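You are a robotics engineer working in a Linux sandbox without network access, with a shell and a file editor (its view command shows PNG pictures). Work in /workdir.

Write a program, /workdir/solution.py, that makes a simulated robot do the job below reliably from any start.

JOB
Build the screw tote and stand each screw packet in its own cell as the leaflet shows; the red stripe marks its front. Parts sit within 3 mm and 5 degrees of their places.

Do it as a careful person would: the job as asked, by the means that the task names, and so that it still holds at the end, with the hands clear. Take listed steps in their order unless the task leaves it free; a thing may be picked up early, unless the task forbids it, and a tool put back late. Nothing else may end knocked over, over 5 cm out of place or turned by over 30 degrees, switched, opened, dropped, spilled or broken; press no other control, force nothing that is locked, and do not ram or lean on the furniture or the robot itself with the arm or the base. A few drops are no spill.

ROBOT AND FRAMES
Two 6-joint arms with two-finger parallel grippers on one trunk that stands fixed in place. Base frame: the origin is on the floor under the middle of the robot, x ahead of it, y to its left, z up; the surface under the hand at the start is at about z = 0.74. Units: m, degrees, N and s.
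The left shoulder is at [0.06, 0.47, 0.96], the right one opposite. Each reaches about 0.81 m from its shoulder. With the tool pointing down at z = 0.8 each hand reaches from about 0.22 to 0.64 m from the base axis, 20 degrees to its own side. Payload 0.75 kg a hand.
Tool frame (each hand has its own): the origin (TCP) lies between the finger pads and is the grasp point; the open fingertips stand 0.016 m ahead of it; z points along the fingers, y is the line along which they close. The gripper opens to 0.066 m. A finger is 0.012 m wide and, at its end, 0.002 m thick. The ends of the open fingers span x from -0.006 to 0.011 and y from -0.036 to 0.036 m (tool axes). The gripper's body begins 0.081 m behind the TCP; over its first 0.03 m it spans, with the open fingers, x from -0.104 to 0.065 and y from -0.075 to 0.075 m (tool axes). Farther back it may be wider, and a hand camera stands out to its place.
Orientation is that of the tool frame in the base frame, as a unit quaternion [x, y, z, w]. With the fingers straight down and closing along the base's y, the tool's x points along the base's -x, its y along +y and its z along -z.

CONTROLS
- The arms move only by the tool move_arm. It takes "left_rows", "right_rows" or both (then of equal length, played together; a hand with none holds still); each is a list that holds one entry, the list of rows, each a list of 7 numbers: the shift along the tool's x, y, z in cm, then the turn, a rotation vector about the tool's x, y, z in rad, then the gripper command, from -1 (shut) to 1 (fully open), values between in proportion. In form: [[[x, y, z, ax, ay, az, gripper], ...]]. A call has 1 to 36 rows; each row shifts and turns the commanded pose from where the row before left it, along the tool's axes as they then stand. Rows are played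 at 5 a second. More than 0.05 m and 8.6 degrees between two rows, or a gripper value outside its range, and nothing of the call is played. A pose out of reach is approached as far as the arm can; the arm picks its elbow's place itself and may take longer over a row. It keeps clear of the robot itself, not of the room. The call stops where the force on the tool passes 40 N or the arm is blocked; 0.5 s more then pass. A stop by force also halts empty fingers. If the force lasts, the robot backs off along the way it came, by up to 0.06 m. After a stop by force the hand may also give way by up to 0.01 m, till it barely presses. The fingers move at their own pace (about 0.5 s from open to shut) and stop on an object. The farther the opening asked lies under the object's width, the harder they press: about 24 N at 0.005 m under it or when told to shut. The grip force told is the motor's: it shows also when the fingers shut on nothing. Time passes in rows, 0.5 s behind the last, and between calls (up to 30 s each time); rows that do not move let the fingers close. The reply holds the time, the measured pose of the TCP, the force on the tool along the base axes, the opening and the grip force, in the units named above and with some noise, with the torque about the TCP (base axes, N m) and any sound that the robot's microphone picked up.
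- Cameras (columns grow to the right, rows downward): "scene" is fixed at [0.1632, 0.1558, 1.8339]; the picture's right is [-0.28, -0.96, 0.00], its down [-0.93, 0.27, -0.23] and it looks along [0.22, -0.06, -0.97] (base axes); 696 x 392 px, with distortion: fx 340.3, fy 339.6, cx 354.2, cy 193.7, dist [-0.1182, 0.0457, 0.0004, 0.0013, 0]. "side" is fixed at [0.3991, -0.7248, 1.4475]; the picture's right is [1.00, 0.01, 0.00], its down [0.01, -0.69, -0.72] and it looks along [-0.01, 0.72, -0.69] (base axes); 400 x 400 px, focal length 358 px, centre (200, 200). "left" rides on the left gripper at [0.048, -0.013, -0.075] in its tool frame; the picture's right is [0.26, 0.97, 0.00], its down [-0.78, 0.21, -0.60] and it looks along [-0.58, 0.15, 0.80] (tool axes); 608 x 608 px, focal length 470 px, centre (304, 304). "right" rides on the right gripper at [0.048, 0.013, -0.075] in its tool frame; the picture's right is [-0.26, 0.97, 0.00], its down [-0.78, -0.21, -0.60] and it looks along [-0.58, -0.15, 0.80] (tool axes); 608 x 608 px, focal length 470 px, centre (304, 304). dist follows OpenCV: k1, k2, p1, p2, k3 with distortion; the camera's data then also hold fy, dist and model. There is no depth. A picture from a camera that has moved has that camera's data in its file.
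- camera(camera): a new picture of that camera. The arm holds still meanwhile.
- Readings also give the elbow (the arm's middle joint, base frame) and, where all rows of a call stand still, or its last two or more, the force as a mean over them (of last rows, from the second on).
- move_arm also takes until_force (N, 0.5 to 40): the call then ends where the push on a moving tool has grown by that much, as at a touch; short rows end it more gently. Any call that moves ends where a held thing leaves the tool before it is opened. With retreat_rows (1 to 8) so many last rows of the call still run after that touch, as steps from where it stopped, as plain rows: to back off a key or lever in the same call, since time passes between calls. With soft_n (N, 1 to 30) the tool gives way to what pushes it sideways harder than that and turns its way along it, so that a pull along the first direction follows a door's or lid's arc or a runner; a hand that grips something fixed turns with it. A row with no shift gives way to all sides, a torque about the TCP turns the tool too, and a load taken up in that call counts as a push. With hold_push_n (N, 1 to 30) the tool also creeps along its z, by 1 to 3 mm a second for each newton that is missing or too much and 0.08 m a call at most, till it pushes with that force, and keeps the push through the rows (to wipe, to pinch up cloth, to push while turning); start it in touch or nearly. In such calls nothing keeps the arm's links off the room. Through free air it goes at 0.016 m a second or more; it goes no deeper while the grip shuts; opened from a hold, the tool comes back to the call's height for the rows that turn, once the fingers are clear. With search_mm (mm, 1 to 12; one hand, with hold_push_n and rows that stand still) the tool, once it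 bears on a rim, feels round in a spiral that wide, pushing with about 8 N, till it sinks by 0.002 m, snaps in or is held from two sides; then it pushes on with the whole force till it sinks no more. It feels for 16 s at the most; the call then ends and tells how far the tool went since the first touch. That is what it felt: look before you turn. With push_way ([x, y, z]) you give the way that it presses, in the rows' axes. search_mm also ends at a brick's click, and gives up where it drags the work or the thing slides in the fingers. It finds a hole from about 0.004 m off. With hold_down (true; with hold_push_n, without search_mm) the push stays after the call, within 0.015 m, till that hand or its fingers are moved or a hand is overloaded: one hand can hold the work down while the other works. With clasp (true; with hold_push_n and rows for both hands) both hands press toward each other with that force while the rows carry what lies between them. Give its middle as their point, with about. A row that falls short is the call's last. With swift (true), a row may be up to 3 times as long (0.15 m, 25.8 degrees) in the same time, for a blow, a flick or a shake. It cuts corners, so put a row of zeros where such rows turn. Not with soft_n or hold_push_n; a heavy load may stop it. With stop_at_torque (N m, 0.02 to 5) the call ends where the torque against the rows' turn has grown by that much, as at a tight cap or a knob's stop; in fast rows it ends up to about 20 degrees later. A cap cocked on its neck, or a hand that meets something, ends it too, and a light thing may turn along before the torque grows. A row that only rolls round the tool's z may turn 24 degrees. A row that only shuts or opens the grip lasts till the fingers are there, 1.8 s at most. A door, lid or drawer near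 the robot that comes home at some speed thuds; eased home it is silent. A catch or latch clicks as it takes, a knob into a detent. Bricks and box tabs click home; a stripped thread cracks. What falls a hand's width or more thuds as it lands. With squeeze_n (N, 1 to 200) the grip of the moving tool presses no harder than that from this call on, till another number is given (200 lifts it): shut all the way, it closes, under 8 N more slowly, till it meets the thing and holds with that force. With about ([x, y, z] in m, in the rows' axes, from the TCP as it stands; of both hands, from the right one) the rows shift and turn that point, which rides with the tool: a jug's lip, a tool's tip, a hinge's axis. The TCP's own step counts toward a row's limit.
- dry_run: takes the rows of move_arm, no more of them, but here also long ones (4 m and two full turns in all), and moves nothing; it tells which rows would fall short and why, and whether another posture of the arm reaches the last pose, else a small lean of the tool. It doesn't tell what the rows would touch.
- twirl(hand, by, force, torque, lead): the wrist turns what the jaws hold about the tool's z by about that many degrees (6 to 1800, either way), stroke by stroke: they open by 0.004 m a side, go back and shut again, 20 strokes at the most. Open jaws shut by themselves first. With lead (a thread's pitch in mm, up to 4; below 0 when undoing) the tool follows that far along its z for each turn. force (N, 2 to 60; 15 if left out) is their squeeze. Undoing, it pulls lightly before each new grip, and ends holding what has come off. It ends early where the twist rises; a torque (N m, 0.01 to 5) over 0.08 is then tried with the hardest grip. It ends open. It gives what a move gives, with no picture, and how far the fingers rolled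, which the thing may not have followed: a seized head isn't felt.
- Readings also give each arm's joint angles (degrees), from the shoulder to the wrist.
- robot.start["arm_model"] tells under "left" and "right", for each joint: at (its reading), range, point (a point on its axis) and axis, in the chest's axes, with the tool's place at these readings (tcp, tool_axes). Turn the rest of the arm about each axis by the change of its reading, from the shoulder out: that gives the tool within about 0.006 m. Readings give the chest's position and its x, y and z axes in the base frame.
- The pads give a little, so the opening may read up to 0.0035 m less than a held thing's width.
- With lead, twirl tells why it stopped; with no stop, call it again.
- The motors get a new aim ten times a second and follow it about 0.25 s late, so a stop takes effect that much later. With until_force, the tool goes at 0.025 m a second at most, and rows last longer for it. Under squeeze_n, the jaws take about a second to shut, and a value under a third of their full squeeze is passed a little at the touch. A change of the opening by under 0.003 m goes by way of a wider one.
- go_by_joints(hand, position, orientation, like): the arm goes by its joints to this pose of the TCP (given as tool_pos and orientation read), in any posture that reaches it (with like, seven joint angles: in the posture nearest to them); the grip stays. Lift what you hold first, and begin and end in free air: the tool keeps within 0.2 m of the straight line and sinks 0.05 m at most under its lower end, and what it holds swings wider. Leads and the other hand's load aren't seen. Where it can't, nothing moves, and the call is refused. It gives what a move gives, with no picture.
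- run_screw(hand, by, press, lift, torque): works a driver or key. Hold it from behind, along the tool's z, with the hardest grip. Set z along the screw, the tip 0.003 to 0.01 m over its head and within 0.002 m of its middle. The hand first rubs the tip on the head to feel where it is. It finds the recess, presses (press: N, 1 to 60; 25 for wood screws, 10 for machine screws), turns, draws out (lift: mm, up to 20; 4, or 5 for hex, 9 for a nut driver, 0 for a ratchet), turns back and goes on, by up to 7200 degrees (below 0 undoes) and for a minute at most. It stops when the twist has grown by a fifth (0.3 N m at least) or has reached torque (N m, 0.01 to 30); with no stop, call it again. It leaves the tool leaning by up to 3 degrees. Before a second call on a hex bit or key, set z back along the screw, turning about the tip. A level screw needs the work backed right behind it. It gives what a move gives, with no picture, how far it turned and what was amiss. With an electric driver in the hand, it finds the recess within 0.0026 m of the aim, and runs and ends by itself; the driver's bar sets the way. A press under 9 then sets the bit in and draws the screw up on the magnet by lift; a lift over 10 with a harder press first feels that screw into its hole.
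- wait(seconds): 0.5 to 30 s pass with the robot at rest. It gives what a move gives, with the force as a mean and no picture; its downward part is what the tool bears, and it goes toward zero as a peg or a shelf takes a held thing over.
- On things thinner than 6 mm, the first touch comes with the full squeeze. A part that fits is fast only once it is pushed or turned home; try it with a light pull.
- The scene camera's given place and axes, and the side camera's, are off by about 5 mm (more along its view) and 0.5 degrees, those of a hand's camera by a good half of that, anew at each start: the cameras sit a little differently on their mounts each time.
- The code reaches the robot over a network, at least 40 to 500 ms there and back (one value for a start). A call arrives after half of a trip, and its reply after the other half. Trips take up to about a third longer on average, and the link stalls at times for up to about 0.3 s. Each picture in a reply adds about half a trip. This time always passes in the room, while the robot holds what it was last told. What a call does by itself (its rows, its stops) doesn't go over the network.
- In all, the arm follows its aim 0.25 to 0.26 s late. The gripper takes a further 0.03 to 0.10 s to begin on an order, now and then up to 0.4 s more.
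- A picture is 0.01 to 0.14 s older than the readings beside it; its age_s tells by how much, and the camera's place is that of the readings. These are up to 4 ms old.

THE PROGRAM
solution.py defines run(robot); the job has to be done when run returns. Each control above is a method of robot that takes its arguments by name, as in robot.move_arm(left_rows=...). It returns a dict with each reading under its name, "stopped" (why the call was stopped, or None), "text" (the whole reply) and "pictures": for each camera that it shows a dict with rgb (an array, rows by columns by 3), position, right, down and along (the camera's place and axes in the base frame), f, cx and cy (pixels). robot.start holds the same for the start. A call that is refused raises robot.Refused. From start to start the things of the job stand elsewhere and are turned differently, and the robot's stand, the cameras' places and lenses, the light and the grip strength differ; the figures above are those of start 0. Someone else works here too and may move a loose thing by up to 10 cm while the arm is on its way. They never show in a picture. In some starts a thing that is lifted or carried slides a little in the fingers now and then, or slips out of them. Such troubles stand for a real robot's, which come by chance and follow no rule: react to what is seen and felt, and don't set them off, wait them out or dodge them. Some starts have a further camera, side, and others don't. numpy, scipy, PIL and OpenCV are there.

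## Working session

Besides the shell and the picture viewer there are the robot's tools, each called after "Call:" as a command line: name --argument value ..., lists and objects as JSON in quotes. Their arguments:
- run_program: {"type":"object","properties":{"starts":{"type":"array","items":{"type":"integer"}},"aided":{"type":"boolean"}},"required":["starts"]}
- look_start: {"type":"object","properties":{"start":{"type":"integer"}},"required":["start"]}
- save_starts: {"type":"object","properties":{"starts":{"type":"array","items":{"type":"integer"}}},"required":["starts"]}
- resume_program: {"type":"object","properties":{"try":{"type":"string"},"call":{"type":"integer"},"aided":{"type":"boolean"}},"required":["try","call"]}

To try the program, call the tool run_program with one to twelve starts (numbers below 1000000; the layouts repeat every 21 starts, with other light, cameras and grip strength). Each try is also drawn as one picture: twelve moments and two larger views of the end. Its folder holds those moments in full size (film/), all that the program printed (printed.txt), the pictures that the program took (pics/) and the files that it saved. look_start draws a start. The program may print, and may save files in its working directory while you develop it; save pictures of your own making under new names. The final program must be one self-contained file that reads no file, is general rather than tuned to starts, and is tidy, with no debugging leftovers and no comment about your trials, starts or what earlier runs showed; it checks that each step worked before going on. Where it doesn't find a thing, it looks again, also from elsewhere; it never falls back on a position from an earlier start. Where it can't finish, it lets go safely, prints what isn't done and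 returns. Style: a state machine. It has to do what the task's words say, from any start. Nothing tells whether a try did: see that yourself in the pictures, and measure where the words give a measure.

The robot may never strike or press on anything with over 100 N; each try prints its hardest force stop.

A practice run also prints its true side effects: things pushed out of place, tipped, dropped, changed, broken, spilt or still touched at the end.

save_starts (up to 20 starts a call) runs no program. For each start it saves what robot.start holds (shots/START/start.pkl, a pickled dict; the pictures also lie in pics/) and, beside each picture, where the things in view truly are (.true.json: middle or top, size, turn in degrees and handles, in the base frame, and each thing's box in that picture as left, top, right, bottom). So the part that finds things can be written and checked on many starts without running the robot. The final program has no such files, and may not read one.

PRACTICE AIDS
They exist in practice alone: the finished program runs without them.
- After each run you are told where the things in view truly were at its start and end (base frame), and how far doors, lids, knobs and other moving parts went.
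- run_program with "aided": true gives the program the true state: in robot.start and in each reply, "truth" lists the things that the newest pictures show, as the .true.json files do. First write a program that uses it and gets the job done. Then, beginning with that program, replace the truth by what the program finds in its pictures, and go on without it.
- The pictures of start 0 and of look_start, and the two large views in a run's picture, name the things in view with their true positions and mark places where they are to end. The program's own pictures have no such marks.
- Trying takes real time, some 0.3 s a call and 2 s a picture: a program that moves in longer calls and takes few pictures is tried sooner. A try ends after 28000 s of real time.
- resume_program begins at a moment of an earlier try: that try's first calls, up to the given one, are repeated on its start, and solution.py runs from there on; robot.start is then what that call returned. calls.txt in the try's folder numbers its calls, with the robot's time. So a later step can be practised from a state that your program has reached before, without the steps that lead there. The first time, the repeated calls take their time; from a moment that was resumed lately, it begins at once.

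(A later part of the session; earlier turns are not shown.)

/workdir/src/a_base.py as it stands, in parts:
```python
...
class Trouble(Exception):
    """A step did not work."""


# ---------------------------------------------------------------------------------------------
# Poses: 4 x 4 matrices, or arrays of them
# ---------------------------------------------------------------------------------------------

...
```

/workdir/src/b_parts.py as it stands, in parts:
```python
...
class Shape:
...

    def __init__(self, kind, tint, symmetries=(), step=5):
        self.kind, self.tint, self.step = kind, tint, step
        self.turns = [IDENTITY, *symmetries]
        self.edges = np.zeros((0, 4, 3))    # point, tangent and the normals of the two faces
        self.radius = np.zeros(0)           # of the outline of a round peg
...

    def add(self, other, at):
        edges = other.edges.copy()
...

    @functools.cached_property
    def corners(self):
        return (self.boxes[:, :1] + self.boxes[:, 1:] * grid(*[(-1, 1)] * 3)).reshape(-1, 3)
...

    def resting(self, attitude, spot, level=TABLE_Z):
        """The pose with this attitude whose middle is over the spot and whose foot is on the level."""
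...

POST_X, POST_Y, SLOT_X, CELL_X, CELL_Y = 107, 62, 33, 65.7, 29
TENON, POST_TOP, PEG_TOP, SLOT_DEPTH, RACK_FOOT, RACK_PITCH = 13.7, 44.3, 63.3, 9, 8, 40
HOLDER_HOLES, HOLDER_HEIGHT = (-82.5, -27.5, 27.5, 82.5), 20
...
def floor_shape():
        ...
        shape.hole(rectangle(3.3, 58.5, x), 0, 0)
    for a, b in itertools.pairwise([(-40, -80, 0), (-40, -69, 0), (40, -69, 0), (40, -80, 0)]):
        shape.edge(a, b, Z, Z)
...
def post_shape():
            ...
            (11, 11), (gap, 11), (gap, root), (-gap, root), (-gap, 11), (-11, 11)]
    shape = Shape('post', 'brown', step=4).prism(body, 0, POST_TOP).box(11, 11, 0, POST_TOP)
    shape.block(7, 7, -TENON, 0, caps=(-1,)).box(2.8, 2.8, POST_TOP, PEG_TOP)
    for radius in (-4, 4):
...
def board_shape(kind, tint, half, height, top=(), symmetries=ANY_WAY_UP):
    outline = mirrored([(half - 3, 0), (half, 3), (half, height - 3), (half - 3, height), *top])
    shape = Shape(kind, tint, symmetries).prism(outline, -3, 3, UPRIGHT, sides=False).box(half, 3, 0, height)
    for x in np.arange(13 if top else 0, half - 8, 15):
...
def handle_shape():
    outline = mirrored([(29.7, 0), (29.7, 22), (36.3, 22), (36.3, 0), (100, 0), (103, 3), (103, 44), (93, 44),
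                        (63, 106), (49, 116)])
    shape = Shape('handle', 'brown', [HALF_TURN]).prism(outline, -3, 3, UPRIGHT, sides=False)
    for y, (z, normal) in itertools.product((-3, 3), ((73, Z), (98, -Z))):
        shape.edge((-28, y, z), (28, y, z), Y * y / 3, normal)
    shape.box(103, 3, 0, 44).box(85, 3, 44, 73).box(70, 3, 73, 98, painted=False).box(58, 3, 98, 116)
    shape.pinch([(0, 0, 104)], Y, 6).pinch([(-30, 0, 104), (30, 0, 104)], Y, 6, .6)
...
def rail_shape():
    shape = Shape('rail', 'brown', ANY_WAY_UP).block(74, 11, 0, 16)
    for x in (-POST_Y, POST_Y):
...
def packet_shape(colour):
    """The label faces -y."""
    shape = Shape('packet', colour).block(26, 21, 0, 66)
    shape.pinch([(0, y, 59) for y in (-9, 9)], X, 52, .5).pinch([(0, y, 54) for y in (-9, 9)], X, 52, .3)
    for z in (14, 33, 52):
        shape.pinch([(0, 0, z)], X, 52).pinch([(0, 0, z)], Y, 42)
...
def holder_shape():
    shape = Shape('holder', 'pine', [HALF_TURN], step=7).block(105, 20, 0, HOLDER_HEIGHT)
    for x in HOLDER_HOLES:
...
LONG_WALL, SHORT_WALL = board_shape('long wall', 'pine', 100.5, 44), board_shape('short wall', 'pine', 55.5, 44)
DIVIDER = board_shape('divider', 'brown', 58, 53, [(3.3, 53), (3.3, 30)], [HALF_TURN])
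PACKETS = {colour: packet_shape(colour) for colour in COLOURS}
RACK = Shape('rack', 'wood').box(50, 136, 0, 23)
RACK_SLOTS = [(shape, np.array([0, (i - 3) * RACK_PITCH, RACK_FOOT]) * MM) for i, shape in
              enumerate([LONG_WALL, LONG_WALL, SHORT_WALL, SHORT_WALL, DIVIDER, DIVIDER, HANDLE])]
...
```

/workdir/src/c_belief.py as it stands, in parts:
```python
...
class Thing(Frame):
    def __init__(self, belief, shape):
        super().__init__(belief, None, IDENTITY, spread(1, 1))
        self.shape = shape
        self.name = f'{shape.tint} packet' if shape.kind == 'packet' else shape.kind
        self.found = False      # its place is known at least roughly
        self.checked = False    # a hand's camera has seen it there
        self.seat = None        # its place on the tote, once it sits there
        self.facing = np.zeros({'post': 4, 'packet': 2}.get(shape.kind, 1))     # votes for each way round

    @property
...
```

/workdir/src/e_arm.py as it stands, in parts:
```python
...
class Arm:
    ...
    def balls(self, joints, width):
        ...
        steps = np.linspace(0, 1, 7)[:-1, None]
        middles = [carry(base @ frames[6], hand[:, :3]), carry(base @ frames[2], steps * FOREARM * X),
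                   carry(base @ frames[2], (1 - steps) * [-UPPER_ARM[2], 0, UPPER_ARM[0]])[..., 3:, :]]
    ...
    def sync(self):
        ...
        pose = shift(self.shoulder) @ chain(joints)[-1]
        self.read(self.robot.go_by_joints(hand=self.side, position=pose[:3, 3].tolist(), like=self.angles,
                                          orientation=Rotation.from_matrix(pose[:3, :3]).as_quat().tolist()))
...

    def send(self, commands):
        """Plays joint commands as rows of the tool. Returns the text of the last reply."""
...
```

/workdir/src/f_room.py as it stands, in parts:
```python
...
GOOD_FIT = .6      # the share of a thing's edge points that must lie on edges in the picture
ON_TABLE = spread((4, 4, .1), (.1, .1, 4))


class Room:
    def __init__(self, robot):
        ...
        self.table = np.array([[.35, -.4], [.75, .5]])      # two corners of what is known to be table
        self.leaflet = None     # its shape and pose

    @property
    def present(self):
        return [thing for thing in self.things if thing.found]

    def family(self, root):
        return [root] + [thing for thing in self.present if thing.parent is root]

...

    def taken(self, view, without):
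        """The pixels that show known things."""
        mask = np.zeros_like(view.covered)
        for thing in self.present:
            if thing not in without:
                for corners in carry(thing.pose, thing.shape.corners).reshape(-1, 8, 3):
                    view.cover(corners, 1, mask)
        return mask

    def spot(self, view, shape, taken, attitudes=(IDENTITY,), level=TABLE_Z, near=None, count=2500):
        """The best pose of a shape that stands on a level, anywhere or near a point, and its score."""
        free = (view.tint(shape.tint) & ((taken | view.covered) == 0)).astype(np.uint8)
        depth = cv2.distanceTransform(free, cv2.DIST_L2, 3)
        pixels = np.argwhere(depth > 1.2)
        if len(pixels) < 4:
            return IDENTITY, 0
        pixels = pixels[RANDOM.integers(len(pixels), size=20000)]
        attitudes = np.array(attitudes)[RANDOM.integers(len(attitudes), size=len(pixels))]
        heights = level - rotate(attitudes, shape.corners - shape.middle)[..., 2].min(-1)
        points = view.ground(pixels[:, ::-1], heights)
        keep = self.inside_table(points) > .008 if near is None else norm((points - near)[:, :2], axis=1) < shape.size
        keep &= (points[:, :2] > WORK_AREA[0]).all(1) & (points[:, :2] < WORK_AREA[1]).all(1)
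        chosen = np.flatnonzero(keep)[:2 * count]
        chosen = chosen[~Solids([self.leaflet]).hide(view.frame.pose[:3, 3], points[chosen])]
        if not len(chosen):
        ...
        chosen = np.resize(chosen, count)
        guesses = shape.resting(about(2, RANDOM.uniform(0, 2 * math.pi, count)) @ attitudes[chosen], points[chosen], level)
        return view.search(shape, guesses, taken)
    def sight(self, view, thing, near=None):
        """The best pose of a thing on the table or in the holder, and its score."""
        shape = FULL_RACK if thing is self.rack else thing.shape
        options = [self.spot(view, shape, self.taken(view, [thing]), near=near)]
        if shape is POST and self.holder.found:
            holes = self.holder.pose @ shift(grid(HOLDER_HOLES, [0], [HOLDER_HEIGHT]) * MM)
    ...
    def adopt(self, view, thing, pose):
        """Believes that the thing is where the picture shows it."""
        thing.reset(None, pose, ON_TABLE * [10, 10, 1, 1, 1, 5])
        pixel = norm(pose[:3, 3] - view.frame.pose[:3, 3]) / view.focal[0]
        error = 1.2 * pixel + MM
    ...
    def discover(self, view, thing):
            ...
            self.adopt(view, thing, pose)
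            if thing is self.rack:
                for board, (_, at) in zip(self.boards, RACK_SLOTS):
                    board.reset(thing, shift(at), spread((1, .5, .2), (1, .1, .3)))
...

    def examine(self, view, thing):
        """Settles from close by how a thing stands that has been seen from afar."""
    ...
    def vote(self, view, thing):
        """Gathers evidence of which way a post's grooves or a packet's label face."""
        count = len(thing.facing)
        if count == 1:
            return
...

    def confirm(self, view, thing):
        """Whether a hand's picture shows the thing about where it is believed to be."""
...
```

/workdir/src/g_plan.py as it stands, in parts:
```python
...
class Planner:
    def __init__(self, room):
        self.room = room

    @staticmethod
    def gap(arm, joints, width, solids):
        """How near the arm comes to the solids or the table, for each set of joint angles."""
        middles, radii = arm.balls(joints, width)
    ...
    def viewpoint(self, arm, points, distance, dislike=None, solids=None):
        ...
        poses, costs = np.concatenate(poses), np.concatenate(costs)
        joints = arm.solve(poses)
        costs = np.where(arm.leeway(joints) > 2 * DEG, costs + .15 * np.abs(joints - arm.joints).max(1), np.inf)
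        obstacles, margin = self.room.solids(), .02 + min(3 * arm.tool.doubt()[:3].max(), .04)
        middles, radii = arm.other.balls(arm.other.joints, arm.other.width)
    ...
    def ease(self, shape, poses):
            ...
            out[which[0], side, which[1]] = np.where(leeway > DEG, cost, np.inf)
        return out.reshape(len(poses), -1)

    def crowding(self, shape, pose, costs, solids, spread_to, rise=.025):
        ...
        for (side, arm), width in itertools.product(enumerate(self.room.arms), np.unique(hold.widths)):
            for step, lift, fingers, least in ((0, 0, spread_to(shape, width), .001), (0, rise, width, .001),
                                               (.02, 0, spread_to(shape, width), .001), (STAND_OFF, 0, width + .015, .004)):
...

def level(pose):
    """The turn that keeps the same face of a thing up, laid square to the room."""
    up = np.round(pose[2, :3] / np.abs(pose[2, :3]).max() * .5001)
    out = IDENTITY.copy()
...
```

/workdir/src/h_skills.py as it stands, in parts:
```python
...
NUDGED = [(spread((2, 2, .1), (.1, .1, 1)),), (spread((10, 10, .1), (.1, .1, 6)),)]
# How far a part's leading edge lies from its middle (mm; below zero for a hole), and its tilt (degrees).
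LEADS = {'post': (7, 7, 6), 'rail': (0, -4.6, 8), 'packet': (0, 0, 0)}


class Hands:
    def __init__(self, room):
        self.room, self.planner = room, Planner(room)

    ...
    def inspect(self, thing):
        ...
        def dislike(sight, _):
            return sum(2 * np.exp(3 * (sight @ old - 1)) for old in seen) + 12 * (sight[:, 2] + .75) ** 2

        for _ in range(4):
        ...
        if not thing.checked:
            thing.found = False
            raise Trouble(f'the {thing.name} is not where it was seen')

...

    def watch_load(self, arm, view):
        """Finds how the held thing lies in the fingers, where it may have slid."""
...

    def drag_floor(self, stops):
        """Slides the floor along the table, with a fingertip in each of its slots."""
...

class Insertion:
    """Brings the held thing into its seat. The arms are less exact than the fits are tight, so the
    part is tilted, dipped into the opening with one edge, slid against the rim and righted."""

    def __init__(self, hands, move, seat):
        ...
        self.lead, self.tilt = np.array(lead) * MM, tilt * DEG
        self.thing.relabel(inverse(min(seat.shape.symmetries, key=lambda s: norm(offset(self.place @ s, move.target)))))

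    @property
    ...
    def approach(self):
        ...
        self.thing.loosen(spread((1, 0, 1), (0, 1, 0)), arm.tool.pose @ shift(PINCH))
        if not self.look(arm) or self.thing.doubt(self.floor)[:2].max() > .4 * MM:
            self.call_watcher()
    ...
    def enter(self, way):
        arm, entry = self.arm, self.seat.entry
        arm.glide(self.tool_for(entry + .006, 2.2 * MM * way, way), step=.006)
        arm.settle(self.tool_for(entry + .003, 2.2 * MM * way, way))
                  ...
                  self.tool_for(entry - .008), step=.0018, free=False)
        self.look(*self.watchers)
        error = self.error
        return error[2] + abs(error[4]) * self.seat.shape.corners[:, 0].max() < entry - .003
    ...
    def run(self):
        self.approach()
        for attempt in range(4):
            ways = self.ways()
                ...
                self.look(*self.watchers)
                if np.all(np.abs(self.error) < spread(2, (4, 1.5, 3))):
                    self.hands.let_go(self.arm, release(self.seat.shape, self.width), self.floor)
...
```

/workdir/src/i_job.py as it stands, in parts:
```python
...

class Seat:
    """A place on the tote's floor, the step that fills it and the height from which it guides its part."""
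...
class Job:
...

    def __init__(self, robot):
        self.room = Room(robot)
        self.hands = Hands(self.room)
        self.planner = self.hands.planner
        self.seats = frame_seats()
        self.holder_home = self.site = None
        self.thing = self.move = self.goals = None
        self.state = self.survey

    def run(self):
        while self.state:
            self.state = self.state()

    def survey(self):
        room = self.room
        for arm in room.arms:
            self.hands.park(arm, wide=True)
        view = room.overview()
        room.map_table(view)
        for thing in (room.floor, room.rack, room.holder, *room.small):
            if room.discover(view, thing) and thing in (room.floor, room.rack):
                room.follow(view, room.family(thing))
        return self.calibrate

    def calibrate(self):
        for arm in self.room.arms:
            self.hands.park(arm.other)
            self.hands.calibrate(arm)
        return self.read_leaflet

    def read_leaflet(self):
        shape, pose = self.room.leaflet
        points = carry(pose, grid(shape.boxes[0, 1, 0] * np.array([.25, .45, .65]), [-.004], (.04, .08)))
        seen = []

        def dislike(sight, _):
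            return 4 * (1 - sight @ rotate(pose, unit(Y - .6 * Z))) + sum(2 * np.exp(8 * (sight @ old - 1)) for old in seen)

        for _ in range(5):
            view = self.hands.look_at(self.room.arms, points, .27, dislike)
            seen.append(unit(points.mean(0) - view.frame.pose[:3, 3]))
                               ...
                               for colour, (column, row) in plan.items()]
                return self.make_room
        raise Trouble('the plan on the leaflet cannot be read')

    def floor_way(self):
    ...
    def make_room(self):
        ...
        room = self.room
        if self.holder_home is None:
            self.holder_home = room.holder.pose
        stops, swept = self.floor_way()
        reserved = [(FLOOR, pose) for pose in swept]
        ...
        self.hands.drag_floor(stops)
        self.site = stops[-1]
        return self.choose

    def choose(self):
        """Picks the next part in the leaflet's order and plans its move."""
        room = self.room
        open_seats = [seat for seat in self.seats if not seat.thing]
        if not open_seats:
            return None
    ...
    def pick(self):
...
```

View /workdir/v/m.png

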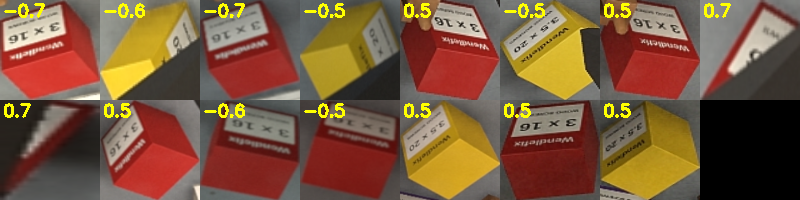

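```bash
cd /workdir
cat > /tmp/e.py <<'E'
import sys;sys.path.insert(0,'/workdir')
from ed import sub
sub('b',
"""    def __init__(self, kind, tint, symmetries=(), step=5):
        self.kind, self.tint, self.step = kind, tint, step
        self.turns = [IDENTITY, *symmetries]
""",
"""    def __init__(self, kind, tint, symmetries=(), lying=(), step=5):
        self.kind, self.tint, self.step = kind, tint, step
        self.turns = [IDENTITY, *symmetries]
        self.attitudes = [IDENTITY] + [about(axis, math.pi / 2) for axis in lying]
        self.facings = [IDENTITY]           # the ways round that differ only in small marks
""",
("    def add(self, other, at):","    @functools.cached_property\n    def corners"),
"""    def add(self, other, pose, hidden):
        \"\"\"Takes in another shape, less the points that are hidden.\"\"\"
        edges, boxes = rotate(pose, other.edges), np.abs(rotate(pose, other.boxes))
        edges[:, 0], boxes[:, 0] = carry(pose, other.edges[:, 0]), carry(pose, other.boxes[:, 0])
        paint = carry(pose, other.paint)
        edge_shown, paint_shown = ~hidden(edges[:, 0]), ~hidden(paint) & (other.paint[:, 2] >= other.middle[2])
        self.edges = np.concatenate([self.edges, edges[edge_shown]])
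        self.radius = np.r_[self.radius, other.radius[edge_shown]]
        self.boxes = np.concatenate([self.boxes, boxes])
        self.paint = np.concatenate([self.paint, paint[paint_shown]])
        self.paint_tint = np.r_[self.paint_tint, other.paint_tint[paint_shown]]

""",
"107, 62, 33, 65.7, 29","107, 62, 33, 65.4, 29",
"13.7, 44.3, 63.3, 9, 8, 40","13.7, 44.3, 63.3, 10, 8, 40",
"[(-40, -80, 0), (-40, -69, 0), (40, -69, 0), (40, -80, 0)]","[(-50, -80, 0), (-50, -68.5, 0), (50, -68.5, 0), (50, -80, 0)]",
"shape = Shape('post', 'brown', step=4).prism(body, 0, POST_TOP).box(11, 11, 0, POST_TOP)\n",
"shape = Shape('post', 'brown', lying=[0], step=4).prism(body, 0, POST_TOP).box(11, 11, 0, POST_TOP)\n    shape.facings = about(2, np.arange(4) * math.pi / 2)\n",
"Shape(kind, tint, symmetries).prism(","Shape(kind, tint, symmetries, [0]).prism(",
("    outline = mirrored([(29.7, 0)","    for y, (z, normal)"),
"""    outline = mirrored([(27.3, 0), (29.3, 2), (29.3, 21.7), (36.7, 21.7), (36.7, 2), (38.7, 0), (103, 0), (103, 43),
                        (92.6, 43), (62.7, 105.5), (48.7, 115.4)])
    shape = Shape('handle', 'brown', [HALF_TURN], [0]).prism(outline, -3, 3, UPRIGHT, sides=False)
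""",
"((73, Z), (98, -Z))","((72.5, Z), (97.6, -Z))","box(58, 3, 98, 116)","box(58, 3, 98, 115.4)",
"Shape('rail', 'brown', ANY_WAY_UP)","Shape('rail', 'brown', ANY_WAY_UP, [0])",
("    \"\"\"The label faces -y.","    for z in (14, 33, 52)"),
"""    shape = Shape('packet', colour, [HALF_TURN], [0, 1]).block(26, 21, 0, 66)
    shape.facings = [IDENTITY, raised(about(1, math.pi), .066)]
    shape.pinch([(0, y, 59.5) for y in (-9, 9)], X, 52, .5).pinch([(0, y, 54) for y in (-9, 9)], X, 52, .3)
""",
"[HALF_TURN], step=7).block(105","[HALF_TURN], step=7).block(105",
"58, 53, [(3.3, 53), (3.3, 30)]","58, 52.4, [(5.7, 52.4), (3.7, 50.4), (3.7, 30.6)]",
("RACK_SLOTS = ",None),
"""RACK_SLOTS = [(shape, shift(np.array([0, (i - 3) * RACK_PITCH, RACK_FOOT]) * MM)) for i, shape in
              enumerate([LONG_WALL, LONG_WALL, SHORT_WALL, SHORT_WALL, DIVIDER, DIVIDER, HANDLE])]
""")
sub('c',
"""        self.seat = None        # its place on the tote, once it sits there
        self.facing = np.zeros({'post': 4, 'packet': 2}.get(shape.kind, 1))     # votes for each way round
""","""        self.astray = False     # it has gone missing, and may have fallen over
        self.seat = None        # its place on the tote, once it sits there
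        self.facing = np.zeros(len(shape.facings))      # votes for each way round
""")
sub('e',
"""        middles = [carry(base @ frames[6], hand[:, :3]), carry(""","""        tool = base @ frames[6] @ self.drift.local @ self.tool.local
        middles = [carry(tool, hand[:, :3]), carry(""",
("        self.read(self.robot.go_by_joints(","    def send("),
"""        self.command = self.joints
        with contextlib.suppress(self.robot.Refused):
            self.read(self.robot.go_by_joints(hand=self.side, position=pose[:3, 3].tolist(), like=self.angles,
                                              orientation=Rotation.from_matrix(pose[:3, :3]).as_quat().tolist()))
            self.command = joints

""")
sub('f',
"ON_TABLE = spread((4, 4, .1), (.1, .1, 4))\n","",
"""        self.leaflet = None     # its shape and pose
""","""        self.leaflet = None     # its shape and pose
        self.phantoms = []      # shapes and poses that a look from close by has disproved
        for board, (_, slot) in zip(self.boards, RACK_SLOTS):
            board.reset(self.rack, slot, spread((1, .5, .2), (1, .1, .3)))
""",
"return [root] + [thing for thing in self.present if thing.parent is root]","return [root] + [thing for thing in self.things if thing.parent is root]",
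("    def taken(","        free = (view.tint"),
'''    def taken(self, view, without):
        """The pixels that show known things."""
        mask = np.zeros_like(view.covered)
        known = [(thing.shape, thing.pose) for thing in self.present if thing not in without]
        for shape, pose in known + self.phantoms * (view.frame is self.overhead):
            for corners in carry(pose, shape.corners).reshape(-1, 8, 3):
                view.cover(corners, 1, mask)
        return mask

    def looks(self, view, thing):
        """The shape of a thing with all that sits on it."""
        group = self.family(thing)
        if len(group) == 1:
            return thing.shape
        whole, inward = Shape(thing.shape.kind, 'wood'), inverse(thing.pose)
        eye = carry(inward, view.frame.pose[:3, 3]) if thing.found or thing.astray else Z
        for part in group:
            others = Solids((other.shape, inward @ other.pose) for other in group if other is not part)
            whole.add(part.shape, inward @ part.pose, functools.partial(others.hide, eye))
        return whole

    def spot(self, view, shape, taken, attitude, level=TABLE_Z, near=None, count=2500):
        """The best pose of a shape that rests on a level, anywhere or near a point, and its score."""
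''',
"""        attitudes = np.array(attitudes)[RANDOM.integers(len(attitudes), size=len(pixels))]
        heights = level - rotate(attitudes, shape.corners - shape.middle)[..., 2].min(-1)
        points = view.ground(pixels[:, ::-1], heights)
""","""        points = view.ground(pixels[:, ::-1], level - rotate(attitude, shape.corners - shape.middle)[:, 2].min())
""",
"@ attitudes[chosen], points[chosen], level)","@ attitude, points[chosen], level)",
"""        shape = FULL_RACK if thing is self.rack else thing.shape
        options = [self.spot(view, shape, self.taken(view, [thing]), near=near)]
""","""        shape, taken = self.looks(view, thing), self.taken(view, self.family(thing))
        options = [self.spot(view, shape, taken, attitude, near=near)
                   for attitude in (shape.attitudes if thing.astray else [IDENTITY])]
""",
"""        thing.reset(None, pose, ON_TABLE * [10, 10, 1, 1, 1, 5])
""","""        thing.reset(None, max(pose @ thing.shape.symmetries, key=lambda p: np.sum(p * thing.pose)), spread(.1, .1))
        thing.loosen(spread((40, 40, 0), (0, 0, 20)), shift(thing.middle))
""",
("            if thing is self.rack:\n                for board","    def examine("),
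'''            for board in self.family(thing)[1:]:
                board.found = board.checked = True
        return thing.found

    def lose(self, thing):
        self.phantoms += [(thing.shape, thing.pose)] * (thing.parent is None and thing.shape.size < .08)
        thing.attach(None)
        thing.found, thing.checked, thing.astray = False, False, True

    def review(self):
        """Looks from overhead whether the loose things are still where they were."""
        view = self.overview()
        for thing in self.present:
            if thing.parent is None and len(self.family(thing)) == 1 and thing is not self.rack:
                shown, tinted = view.painted(thing, self.solids([thing]))
                if shown > .8 and tinted < .3:
                    thing.checked = False
                    self.discover(view, thing)

''',
("        count = len(thing.facing)\n","    def confirm("),
'''        facings = np.array(thing.shape.facings)
        if len(facings) == 1:
            return
        solids, eye = Solids.of(self.present), view.frame.pose[:3, 3]
        marks = np.zeros(len(facings))
        for i, pose in enumerate(thing.pose @ facings):
            side = rotate(pose, Y) @ unit(eye - thing.middle)
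            if thing.shape is POST:
                marks[i] = view.groove(pose, solids)
            elif abs(side) > .25:
                points = carry(pose, grid(range(-20, 21, 4), [math.copysign(21, side)], range(11, 18, 2)) * MM)
                pixels = view.pixels(points)
                at = view.index(pixels[view.shows(pixels) & ~solids.hide(eye, points)])
                marks[i] = (1 - 2.0 * view.tint(thing.shape.tint)[at]).sum() / 25
        thing.facing += marks + np.roll(marks, -1) if thing.shape is POST else marks
        best = thing.facing.argmax()
        if best:
            thing.relabel(facings[best])
            thing.facing = np.roll(thing.facing, -best)

''',
"which way a post's grooves or a packet's label face","which way a post's grooves face, or which end of a packet bears the label",
"max(pose @ thing.shape.symmetries, key=lambda p: np.sum(p * thing.pose))","thing.shape.nearest(pose, thing.pose)")
sub('b',"    def resting(",'''    def nearest(self, pose, other):
        """Of the poses that look like this one, that which is turned least against the other."""
        return max(pose @ self.symmetries, key=lambda twin: np.sum(twin[:3, :3] * other[:3, :3]))

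    def resting(''')
sub('g',"""((0, 0, spread_to(shape, width), .001), (0, rise, width, .001),""","""((0, 0, spread_to(shape, width), 0), (0, rise, width, .001),""",
"""        self.room = room

    @staticmethod
    def gap""","""        self.room = room
        self.whim = 0.0     # chance that is added to all costs, so that a retry goes another way

    @staticmethod
    def gap""",
"""        joints = arm.solve(poses)
        costs = np.where(arm""","""        joints = arm.solve(poses)
        costs += self.whim * RANDOM.random(len(costs))
        costs = np.where(arm""",
"        return out.reshape(len(poses), -1)\n","        return (out + self.whim * RANDOM.random(out.shape[1:])).reshape(len(poses), -1)\n")
sub('h',
("# How far a part's leading edge","\n\nclass Hands"),
'''# How far a part's leading edge lies from its middle (mm; below zero for a hole), and its tilt (degrees).
LEADS = {'post': (7, 7, 6), 'rail': (0, -4.6, 8), 'handle': (103, 0, 2.5), 'packet': (0, 0, 0)}
# The way in: height over the rim and shift away from it (mm), and share of the tilt.
WAY_IN = ((3, 2.2, 1), (-3, 2.2, 1), (-6, -4, 1), (-8, 0, 0))
HANDLE_WAY_IN = ((3, 3, 1), (-4, 3, 1), (-6, -2.5, 1), (-9, -2, 0))
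''',
"""            return sum(2 * np.exp(3 * (sight @ old - 1)) for old in seen) + 12 * (sight[:, 2] + .75) ** 2
""","""            across = np.abs(sight @ thing.pose[:3, :2]).min(1) * (thing.checked or thing.shape is not POST)
            return sum(2 * np.exp(3 * (sight @ old - 1)) for old in seen) + 12 * (sight[:, 2] + .75) ** 2 - 2 * across
""",
"""            thing.found = False
            raise Trouble(f'the {thing.name} is not where""","""            room.lose(thing)
            raise Trouble(f'the {thing.name} is not where""",
"    def watch_load(",'''    def lift(self, arm):
        """Raises the held thing until it is clear of what it stood in."""
        poses = raised(arm.tool.pose, np.arange(.025, .1, .01))
        clear = self.planner.clearance(arm, arm.solve(poses), self.room.solids([arm.held])) > .005
        arm.glide(poses[clear.argmax()], step=.006)

    def watch_load(''',
"\n\nclass Insertion:",'''
    def push_tote(self, way):
        """Pushes the tote along the table, with both fingertips against the rim of its floor."""
        floor, solids = self.room.floor, self.room.solids()
        facing = floor.pose @ (IDENTITY if rotate(floor.pose, Y) @ way > 0 else HALF_TURN)
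        across, ahead, _ = rotate(inverse(facing), way)
        contact = facing @ shift([-.083 * across / ahead, -.083, -.008]) @ about(2, math.pi / 2)
        options = []
        for arm, lean, roll in itertools.product(self.room.arms, np.arange(20, 56, 5) * DEG, (0, math.pi)):
            tool = contact @ about(1, -lean) @ about(2, roll) @ DOWN @ shift(-FINGERTIP)
            poses = shift([-.012 * unit(way) + .03 * Z, -.012 * unit(way), way, way + .03 * unit(way)]) @ tool
            joints = arm.solve(poses)
            if self.planner.gap(arm, joints[:2], OPEN, solids).min() > .003:
                options.append((min(arm.leeway(joints).min(), .2) - .2 * abs(lean - 35 * DEG), arm, poses))
        merit, arm, (above, ready, end, _) = max(options, key=lambda option: option[0], default=(-1, None, [None] * 4))
        if merit < -.1:
            raise Trouble('no hand can push the tote')
        self.park(arm.other)
        self.travel(arm, arm.solve(above))
        arm.set_grip(OPEN)
        arm.glide(ready)
        arm.settle(ready)
        try:
            arm.glide(end, step=.006, free=False)
            lag = np.clip((end - arm.tool.pose)[:3, 3] @ unit(way), 0, .03)
            arm.follow(arm.line(shift(lag * unit(way)) @ end, .006, end), free=False)
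        finally:
            gone = max((arm.tool.pose - ready)[:3, 3] @ unit(way) - .012, 0)
            floor.reset(None, shift(gone * unit(way)) @ floor.pose, spread((10, 4, .1), (.1, .1, 6)))
            floor.checked = False
        start = arm.tool.pose
        arm.glide(shift(-.015 * unit(way) + .005 * Z) @ start, shift(-.04 * unit(way) + .05 * Z) @ start, free=False)


class Insertion:''',
"""        self.thing.relabel(inverse(min(seat.shape.symmetries, key=lambda s: norm(offset(self.place @ s, move.target)))))
""","""        self.thing.relabel(inverse(seat.shape.nearest(self.place, move.target)) @ self.place)
""",
"self.thing.doubt(self.floor)[:2].max() > .4 * MM:","self.thing.doubt(self.floor)[:2].max() > (.4 if self.tilt else .9) * MM:",
("        arm.glide(self.tool_for(entry + .006, 2.2","        self.look(*self.watchers)\n        error"),
"""        above, *onward = (self.tool_for(entry + height * MM, aside * MM * way, tilt * way)
                          for height, aside, tilt in (HANDLE_WAY_IN if self.seat.shape is HANDLE else WAY_IN))
        arm.glide(raised(above, .003), step=.006)
        arm.settle(above)
        arm.glide(*onward, step=.0018, free=False)
""",
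"if np.all(np.abs(self.error) < spread(2, (4, 1.5, 3))):","if np.all(np.abs(self.error) < spread(1.6, (4, 1.5, 2.5)) + self.thing.doubt(self.floor)):",
"for attempt in range(4):","for attempt in range(6):")
sub('i',
("    def __init__(self, robot):\n        self.room = Room(robot)","    def read_leaflet("),
'''    def __init__(self, robot):
        self.room = Room(robot)
        self.hands = Hands(self.room)
        self.planner = self.hands.planner
        self.seats = frame_seats()
        self.holder_home = self.site = None
        self.thing = self.move = self.goals = None
        self.calibrated = self.plan_read = self.stock_taken = self.abandoned = False
        self.setbacks = self.moves = 0      # since the last headway
        self.state = self.survey

    def run(self):
        while self.state:
            try:
                self.state = self.state()
            except (Trouble, self.room.robot.Refused) as trouble:
                print(f'Setback: {trouble}.')
                self.state = self.after_setback()

    def after_setback(self):
        self.setbacks += 1
        self.planner.whim = .5 * (self.setbacks - 1)
        if self.setbacks > MOST_SETBACKS:
            if self.abandoned or not self.due:
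                return self.finish
            self.abandoned = True
            self.headway()
        return self.recover

    def headway(self):
        self.setbacks = self.moves = self.planner.whim = 0

    @property
    def due(self):
        """The open seats of the leaflet's first unfinished step."""
        open_seats = [seat for seat in self.seats if not seat.thing]
        return [seat for seat in open_seats if seat.step == min(seat.step for seat in open_seats)]

    def decide(self):
        room = self.room
        if self.abandoned or not self.due:
            return self.tidy
        if not self.calibrated:
            return self.calibrate if room.floor.found else self.survey
        if not self.plan_read:
            return self.read_leaflet
        if not self.stock_taken:
            return self.take_stock
        if not room.floor.found:
            return self.search
        return self.make_room if self.site is None else self.choose

    def survey(self):
        room = self.room
        for arm in room.arms:
            self.hands.park(arm, wide=True)
        view = room.overview()
        if not room.leaflet:
            room.map_table(view)
        for thing in room.things:
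            if not thing.found and not thing.parent and room.discover(view, thing) and thing in (room.floor, room.rack):
                room.follow(view, room.family(thing))
        if not (room.floor.found or self.calibrated):
            raise Trouble('the floor of the tote is not in view')
        return self.decide

    def calibrate(self):
        for arm in self.room.arms:
            self.hands.park(arm.other)
            self.hands.calibrate(arm)
        self.calibrated = True
        return self.decide

''',
"""                return self.make_room
        raise Trouble('the plan on the leaflet cannot be read')
""",'''                self.plan_read = True
                return self.decide
        raise Trouble('the plan on the leaflet cannot be read')

    def take_stock(self):
        """Makes sure of every thing from close by, before the hands go down among them."""
        room = self.room
        unseen = [thing for thing in room.present if not thing.checked]
        if unseen:
            self.hands.inspect(max(unseen, key=lambda thing: thing.middle[1]))
            return self.take_stock
        self.stock_taken = True
        self.headway()
        return self.decide if room.present == room.things else self.search

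    def search(self):
        """Looks for what is missing: from overhead, then with the hands' cameras all over the table."""
        room = self.room
        missing = [thing for thing in room.things if not thing.found and not thing.parent]
        spots = [thing.middle * [1, 1, 0] + TABLE_Z * Z for thing in missing if thing.astray]
        spots += list(grid(room.table[0, 0] + np.array([.12, .33]), room.table[:, 1].mean() + np.linspace(-.5, .5, 5), [TABLE_Z]))
        self.survey()
        for spot in spots:
            for thing in missing:
                if thing.found:
                    with contextlib.suppress(Missing):
                        self.hands.inspect(thing)
            if all(thing.found for thing in missing):
                return self.decide
            view = self.hands.look_at(room.arms, spot + grid((-.08, 0, .08), (-.08, 0, .08), [.02]), .3,
                                      lambda sight, _: 4 * (1 + sight[:, 2]))
            room.track(view)
            for thing in missing:
                if not thing.found:
                    room.discover(view, thing)
        raise Trouble('not found: ' + ', '.join(thing.name for thing in missing if not thing.checked))
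''',
"""        if self.holder_home is None:
            self.holder_home = room.holder.pose
""","""        if self.holder_home is None and room.holder.found:
            self.holder_home = room.holder.pose
        self.hands.inspect(room.floor)
        room.review()
""",
"""        self.site = stops[-1]
        return self.choose
""","""        self.site = stops[-1]
        self.headway()
        return self.decide
""",
("        open_seats = [seat for seat in self.seats if not seat.thing]\n        if not open_seats","        thing = self.thing if"),
"""        due = self.due
        room.review()
        loose = [thing for thing in room.present if not thing.seat and any(seat.shape is thing.shape for seat in due)]
        if len(loose) < len(due) and not (loose and self.setbacks > 2):
            return self.search
""",
("        arm = self.move.arm\n        self.hands.pick","    def insert("),
"""        self.moves += 1
        if self.moves > MOST_MOVES:
            raise Trouble(f'moving the {self.thing.name} about leads nowhere')
        self.hands.pick(self.thing, self.move)
        self.hands.lift(self.move.arm)
        return self.insert if self.goals and self.move.final else self.set_down

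    def set_down(self):
        self.hands.put(self.move)
        return self.decide

""",
("        return self.choose\n\n\ndef run",None),
'''        self.headway()
        return self.decide

    def recover(self):
        """Empties the hands after a setback and takes them clear."""
        room = self.room
        for arm in room.arms:
            thing = arm.held
            if thing and abs(arm.width - self.move.width) > 4 * MM:
                room.lose(thing)
                arm.held = None
            elif thing is room.floor:
                self.hands.let_go(arm, opening(FLOOR, self.move.width))
                room.rest(thing)
                thing.checked = False
            elif thing:
                self.hands.lift(arm)
                self.move = self.planner.aside(self.move)
                return self.set_down
            if self.planner.gap(arm, arm.joints, arm.width, room.solids()) < .012:
                arm.set_grip(max(arm.grip, min(arm.width + .008, OPEN)))
                self.hands.back_off(arm)
        return self.decide

    def tidy(self):
        """Puts the posts' holder back where it stood, and first pushes the tote off that place."""
        room, holder, home = self.room, self.room.holder, self.holder_home
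        if home is None:
            return self.finish
        if not (holder.found and room.floor.found):
            return self.search
        self.hands.inspect(holder)
        if np.all(np.abs(offset(home, holder.pose)) < spread(28, 15)):
            return self.finish
        self.hands.inspect(room.floor)
        shifts = grid((-.018, 0, .018), (-.018, 0, .018), [0])
        goals, tote = shift(shifts) @ home, room.family(room.floor)
        outlines = carry(goals, HOLDER.edges[:, 0])

        def gaps(solids, way=0):
            return solids.distance((outlines - way).reshape(-1, 3)).reshape(len(goals), -1).min(1)

        free = (gaps(room.solids([holder, *tote])) > .004) & (room.inside_table(outlines).min(1) > 0)
        if (free & (gaps(Solids.of(tote)) > .018)).any():
            free &= gaps(Solids.of(tote)) > .018
            self.thing, self.goals = holder, None
            self.move = self.planner.carry(holder, goals[free], 50 * norm(shifts[free], axis=1))
            return self.pick
        others, rim = room.solids(tote), carry(room.floor.pose, FLOOR.edges[:, 0])
        pushes = sorted(grid(np.arange(.02, .3, .01), np.arange(-30, 31, 10) * DEG), key=lambda p: p[0] + .2 * abs(p[1]))
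        for (behind, ahead), (length, angle) in itertools.product(((.04, .03), (.025, .015), (.02, .003)), pushes):
            way = length * rotate(about(2, angle), X)
            if ((free & (gaps(Solids.of(tote[:1]), way) > behind)).any() and
                    min(others.distance(rim + share * way).min() for share in (.25, .5, .75, 1)) > ahead):
                self.hands.push_tote(way)
                return self.tidy
        raise Trouble('there is no room to put the holder back')

    def finish(self):
        """Lets go, takes the hands clear and tells what is not done."""
        for arm in self.room.arms:
            with contextlib.suppress(Trouble, self.room.robot.Refused):
                if arm.held:
                    self.hands.lower_and_let_go(arm)
                self.hands.park(arm)
        undone = [seat.shape.name for seat in self.seats if not seat.thing] + ['packets'] * (not self.plan_read)
        if self.holder_home is not None and norm(offset(self.holder_home, self.room.holder.pose)[:3]) > .045:
            undone.append('holder of the posts')
        print('Not done, not in place: ' + ', '.join(undone) if undone else 'The tote is built and filled.')
        return None


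def run(robot):
    Job(robot).run()
''',
"class Seat:","MOST_SETBACKS, MOST_MOVES = 8, 14      # without headway\n\n\nclass Seat:")
sub('b',"        self.turns = [IDENTITY","        self.name = f'{tint} packet' if kind == 'packet' else kind\n        self.turns = [IDENTITY")
sub('c',"""        self.shape = shape
        self.name = f'{shape.tint} packet' if shape.kind == 'packet' else shape.kind
""","        self.shape, self.name = shape, shape.name\n")
sub('a','''    """A step did not work."""
''','''    """A step did not work."""


class Missing(Trouble):
    """A thing is not where it was believed to be."""
''')
sub('h',"raise Trouble(f'the {thing.name} is not where","raise Missing(f'the {thing.name} is not where",
"    def drag_floor(",'''    def lower_and_let_go(self, arm):
        """Sets the held thing on whatever lies under it."""
        poses = raised(arm.tool.pose, -np.arange(0, .3, .003))
        touching = self.planner.clearance(arm, arm.solve(poses), self.room.solids([arm.held])) < .002
        arm.glide(poses[touching.argmax()], step=.006)
        self.let_go(arm, min(arm.width + .008, OPEN))

    def drag_floor(''')
sub('g',"\n\ndef level(",'''
    def aside(self, move):
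        """A move that sets the held thing down on a free spot, as it now lies in the fingers."""
        arm, thing = move.arm, move.arm.held
        attitudes = [level(move.target), level(thing.pose)]
        poses, costs = self.places(thing, attitudes, (), lambda spots: 3 * np.abs(norm(spots - arm.shoulder, axis=1) - .5), 30)
        tools = poses @ inverse(thing.local)
        joints = arm.solve(tools)
        able = (arm.leeway(joints) > 4 * DEG) & (self.gap(arm, joints, OPEN, self.room.solids([thing])) > 0)
        if not able.any():
            raise Trouble(f'there is no place to set the {thing.name} down')
        costs += 3 * tools[:, 2, 2] + self.whim * RANDOM.random(len(costs))
        return move._replace(target=poses[np.where(able, costs, np.inf).argmin()], final=False)


def level(''')
sub('y',"k not in('run','floor_way')","k not in('run','floor_way','headway','decide','after_setback')",
"if name=='choose' and s.thing and s.thing.seat","if name in('choose','tidy') and s.thing and s.thing.seat",
"        except Trouble as e: log('TROUBLE',e);raise","        except (Trouble,DEV.robot.Refused) as e: log('TROUBLE',e,[f.name for f in _tb.extract_tb(e.__traceback__) if f.name not in('_','<lambda>')]);raise",
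"                if odd: log('REPLY',odd)","                if odd: log('REPLY',odd,r['text'][:300].replace('\\n',' | ') if r['stopped'] else '')")
E
python3 /tmp/e.py && python3 build.py && python3 t.py | cut -c1-120
```

```text
['tote floor', 'grooved corner post', 'long side board', 'short end board', 'notched divider', 'cap rail', 'handle board
0 front 0.230 floor (0.51, 0.07, -91) holder [0. 0.] 0 0.13 rack [0.5  0.36] -62 0.78
1 front 0.230 floor (0.49, 0.05, -84) holder [0. 0.] 0 0.28 rack [0.44 0.41] -85 0.6
2 front 0.274 floor (0.55, -0.07, -90) holder [ 0.4  -0.06] 101 0.55 rack [0.48 0.22] -87 0.46
3 front 0.334 floor (0.59, 0.1, -90) holder [0.46 0.11] -89 0.43 rack [0.55 0.41] -97 0.66
4 front 0.218 floor (0.47, 0.08, -89) holder [0.35 0.05] 89 0.6 rack [0.47 0.31] -96 0.54
5 front 0.230 floor (0.47, 0.03, -90) holder [ 0.36 -0.  ] 102 0.73 rack [0. 0.] 0 0.38
6 front 0.218 floor (0.53, 0.02, -96) holder [0.6 0.7] 0 0.44 rack [0.44 0.31] -92 0.73
7 front 0.218 floor (0.5, -0.05, -85) holder [ 0.35 -0.06] -90 0.57 rack [0.47 0.24] -95 0.44
8 front 0.294 floor (0.55, 0.01, -91) holder [ 0.42 -0.01] -90 0.59 rack [0. 0.] 0 0.27
9 front 0.282 floor (0.55, 0.02, -88) holder [0.41 0.06] 89 0.43 rack [0.5  0.36] -90 0.75
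10 front 0.266 floor (0.58, 0.11, -101) holder [0.39 0.12] -89 0.79 rack [0.5  0.44] -101 0.49
11 front 0.222 floor (0.47, 0.24, -89) holder [0.35 0.24] 101 0.73 rack [0. 0.] 0 0.29
12 front 0.214 floor (0.44, 0.01, -92) holder [ 0.3 -0. ] -81 0.83 rack [0. 0.] 0 0.28
13 front 0.266 floor (0.53, 0.0, -94) holder [0.4 0. ] -82 0.49 rack [0.5  0.32] -106 0.45
14 front 0.194 floor (0.48, -0.01, -91) holder [0.32 0.04] -85 0.5 rack [0.45 0.31] -79 0.61
15 front 0.290 floor (0.55, 0.1, 89) holder [0. 0.] 0 0.13 rack [0.53 0.41] -103 0.74
16 front 0.218 floor (0.5, 0.04, -91) holder [ 0.34 -0.  ] 108 0.72 rack [0.47 0.32] -105 0.56
17 front 0.278 floor (0.53, 0.03, -90) holder [0. 0.] 0 0.33 rack [0.51 0.28] -86 0.78
18 front 0.270 floor (0.58, 0.1, -92) holder [0.4  0.11] -80 0.82 rack [0. 0.] 0 0.18
19 front 0.262 floor (0.53, 0.05, -91) holder [0.41 0.01] 102 0.56 rack [0. 0.] 0 0.34
```

```bash
cd /workdir && cat > /tmp/e.py <<'E'
import sys;sys.path.insert(0,'/workdir')
from ed import sub
sub('f',"        thing.reset(None, thing.shape.nearest(pose, thing.pose), spread(.1, .1))\n","        pose = thing.shape.nearest(pose, thing.pose)\n        thing.reset(None, pose, spread(.1, .1))\n",
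"(thing.parent is None and thing.shape.size < .08)","(thing.parent is None)")
sub('i',"""        self.moves += 1
        if self.moves > MOST_MOVES:
            raise Trouble(f'moving the {self.thing.name} about leads nowhere')
""","",
"""    def decide(self):
        room = self.room
""","""    def decide(self):
        room = self.room
        self.rounds += 1
        if self.rounds > MOST_ROUNDS:
            raise Trouble('the work makes no headway')
""",
"MOST_SETBACKS, MOST_MOVES = 8, 14 ","MOST_SETBACKS, MOST_ROUNDS = 10, 30",
"self.setbacks = self.moves = 0 ","self.setbacks = self.rounds = 0",
"self.setbacks = self.moves = self.planner","self.setbacks = self.rounds = self.planner",
"            return self.take_stock\n        self.stock","            return self.decide\n        self.stock",
"                return self.tidy\n        raise","                return self.decide\n        raise")
E
python3 /tmp/e.py && python3 build.py -s "n=='make_room'"
```

```text
(no output)
```

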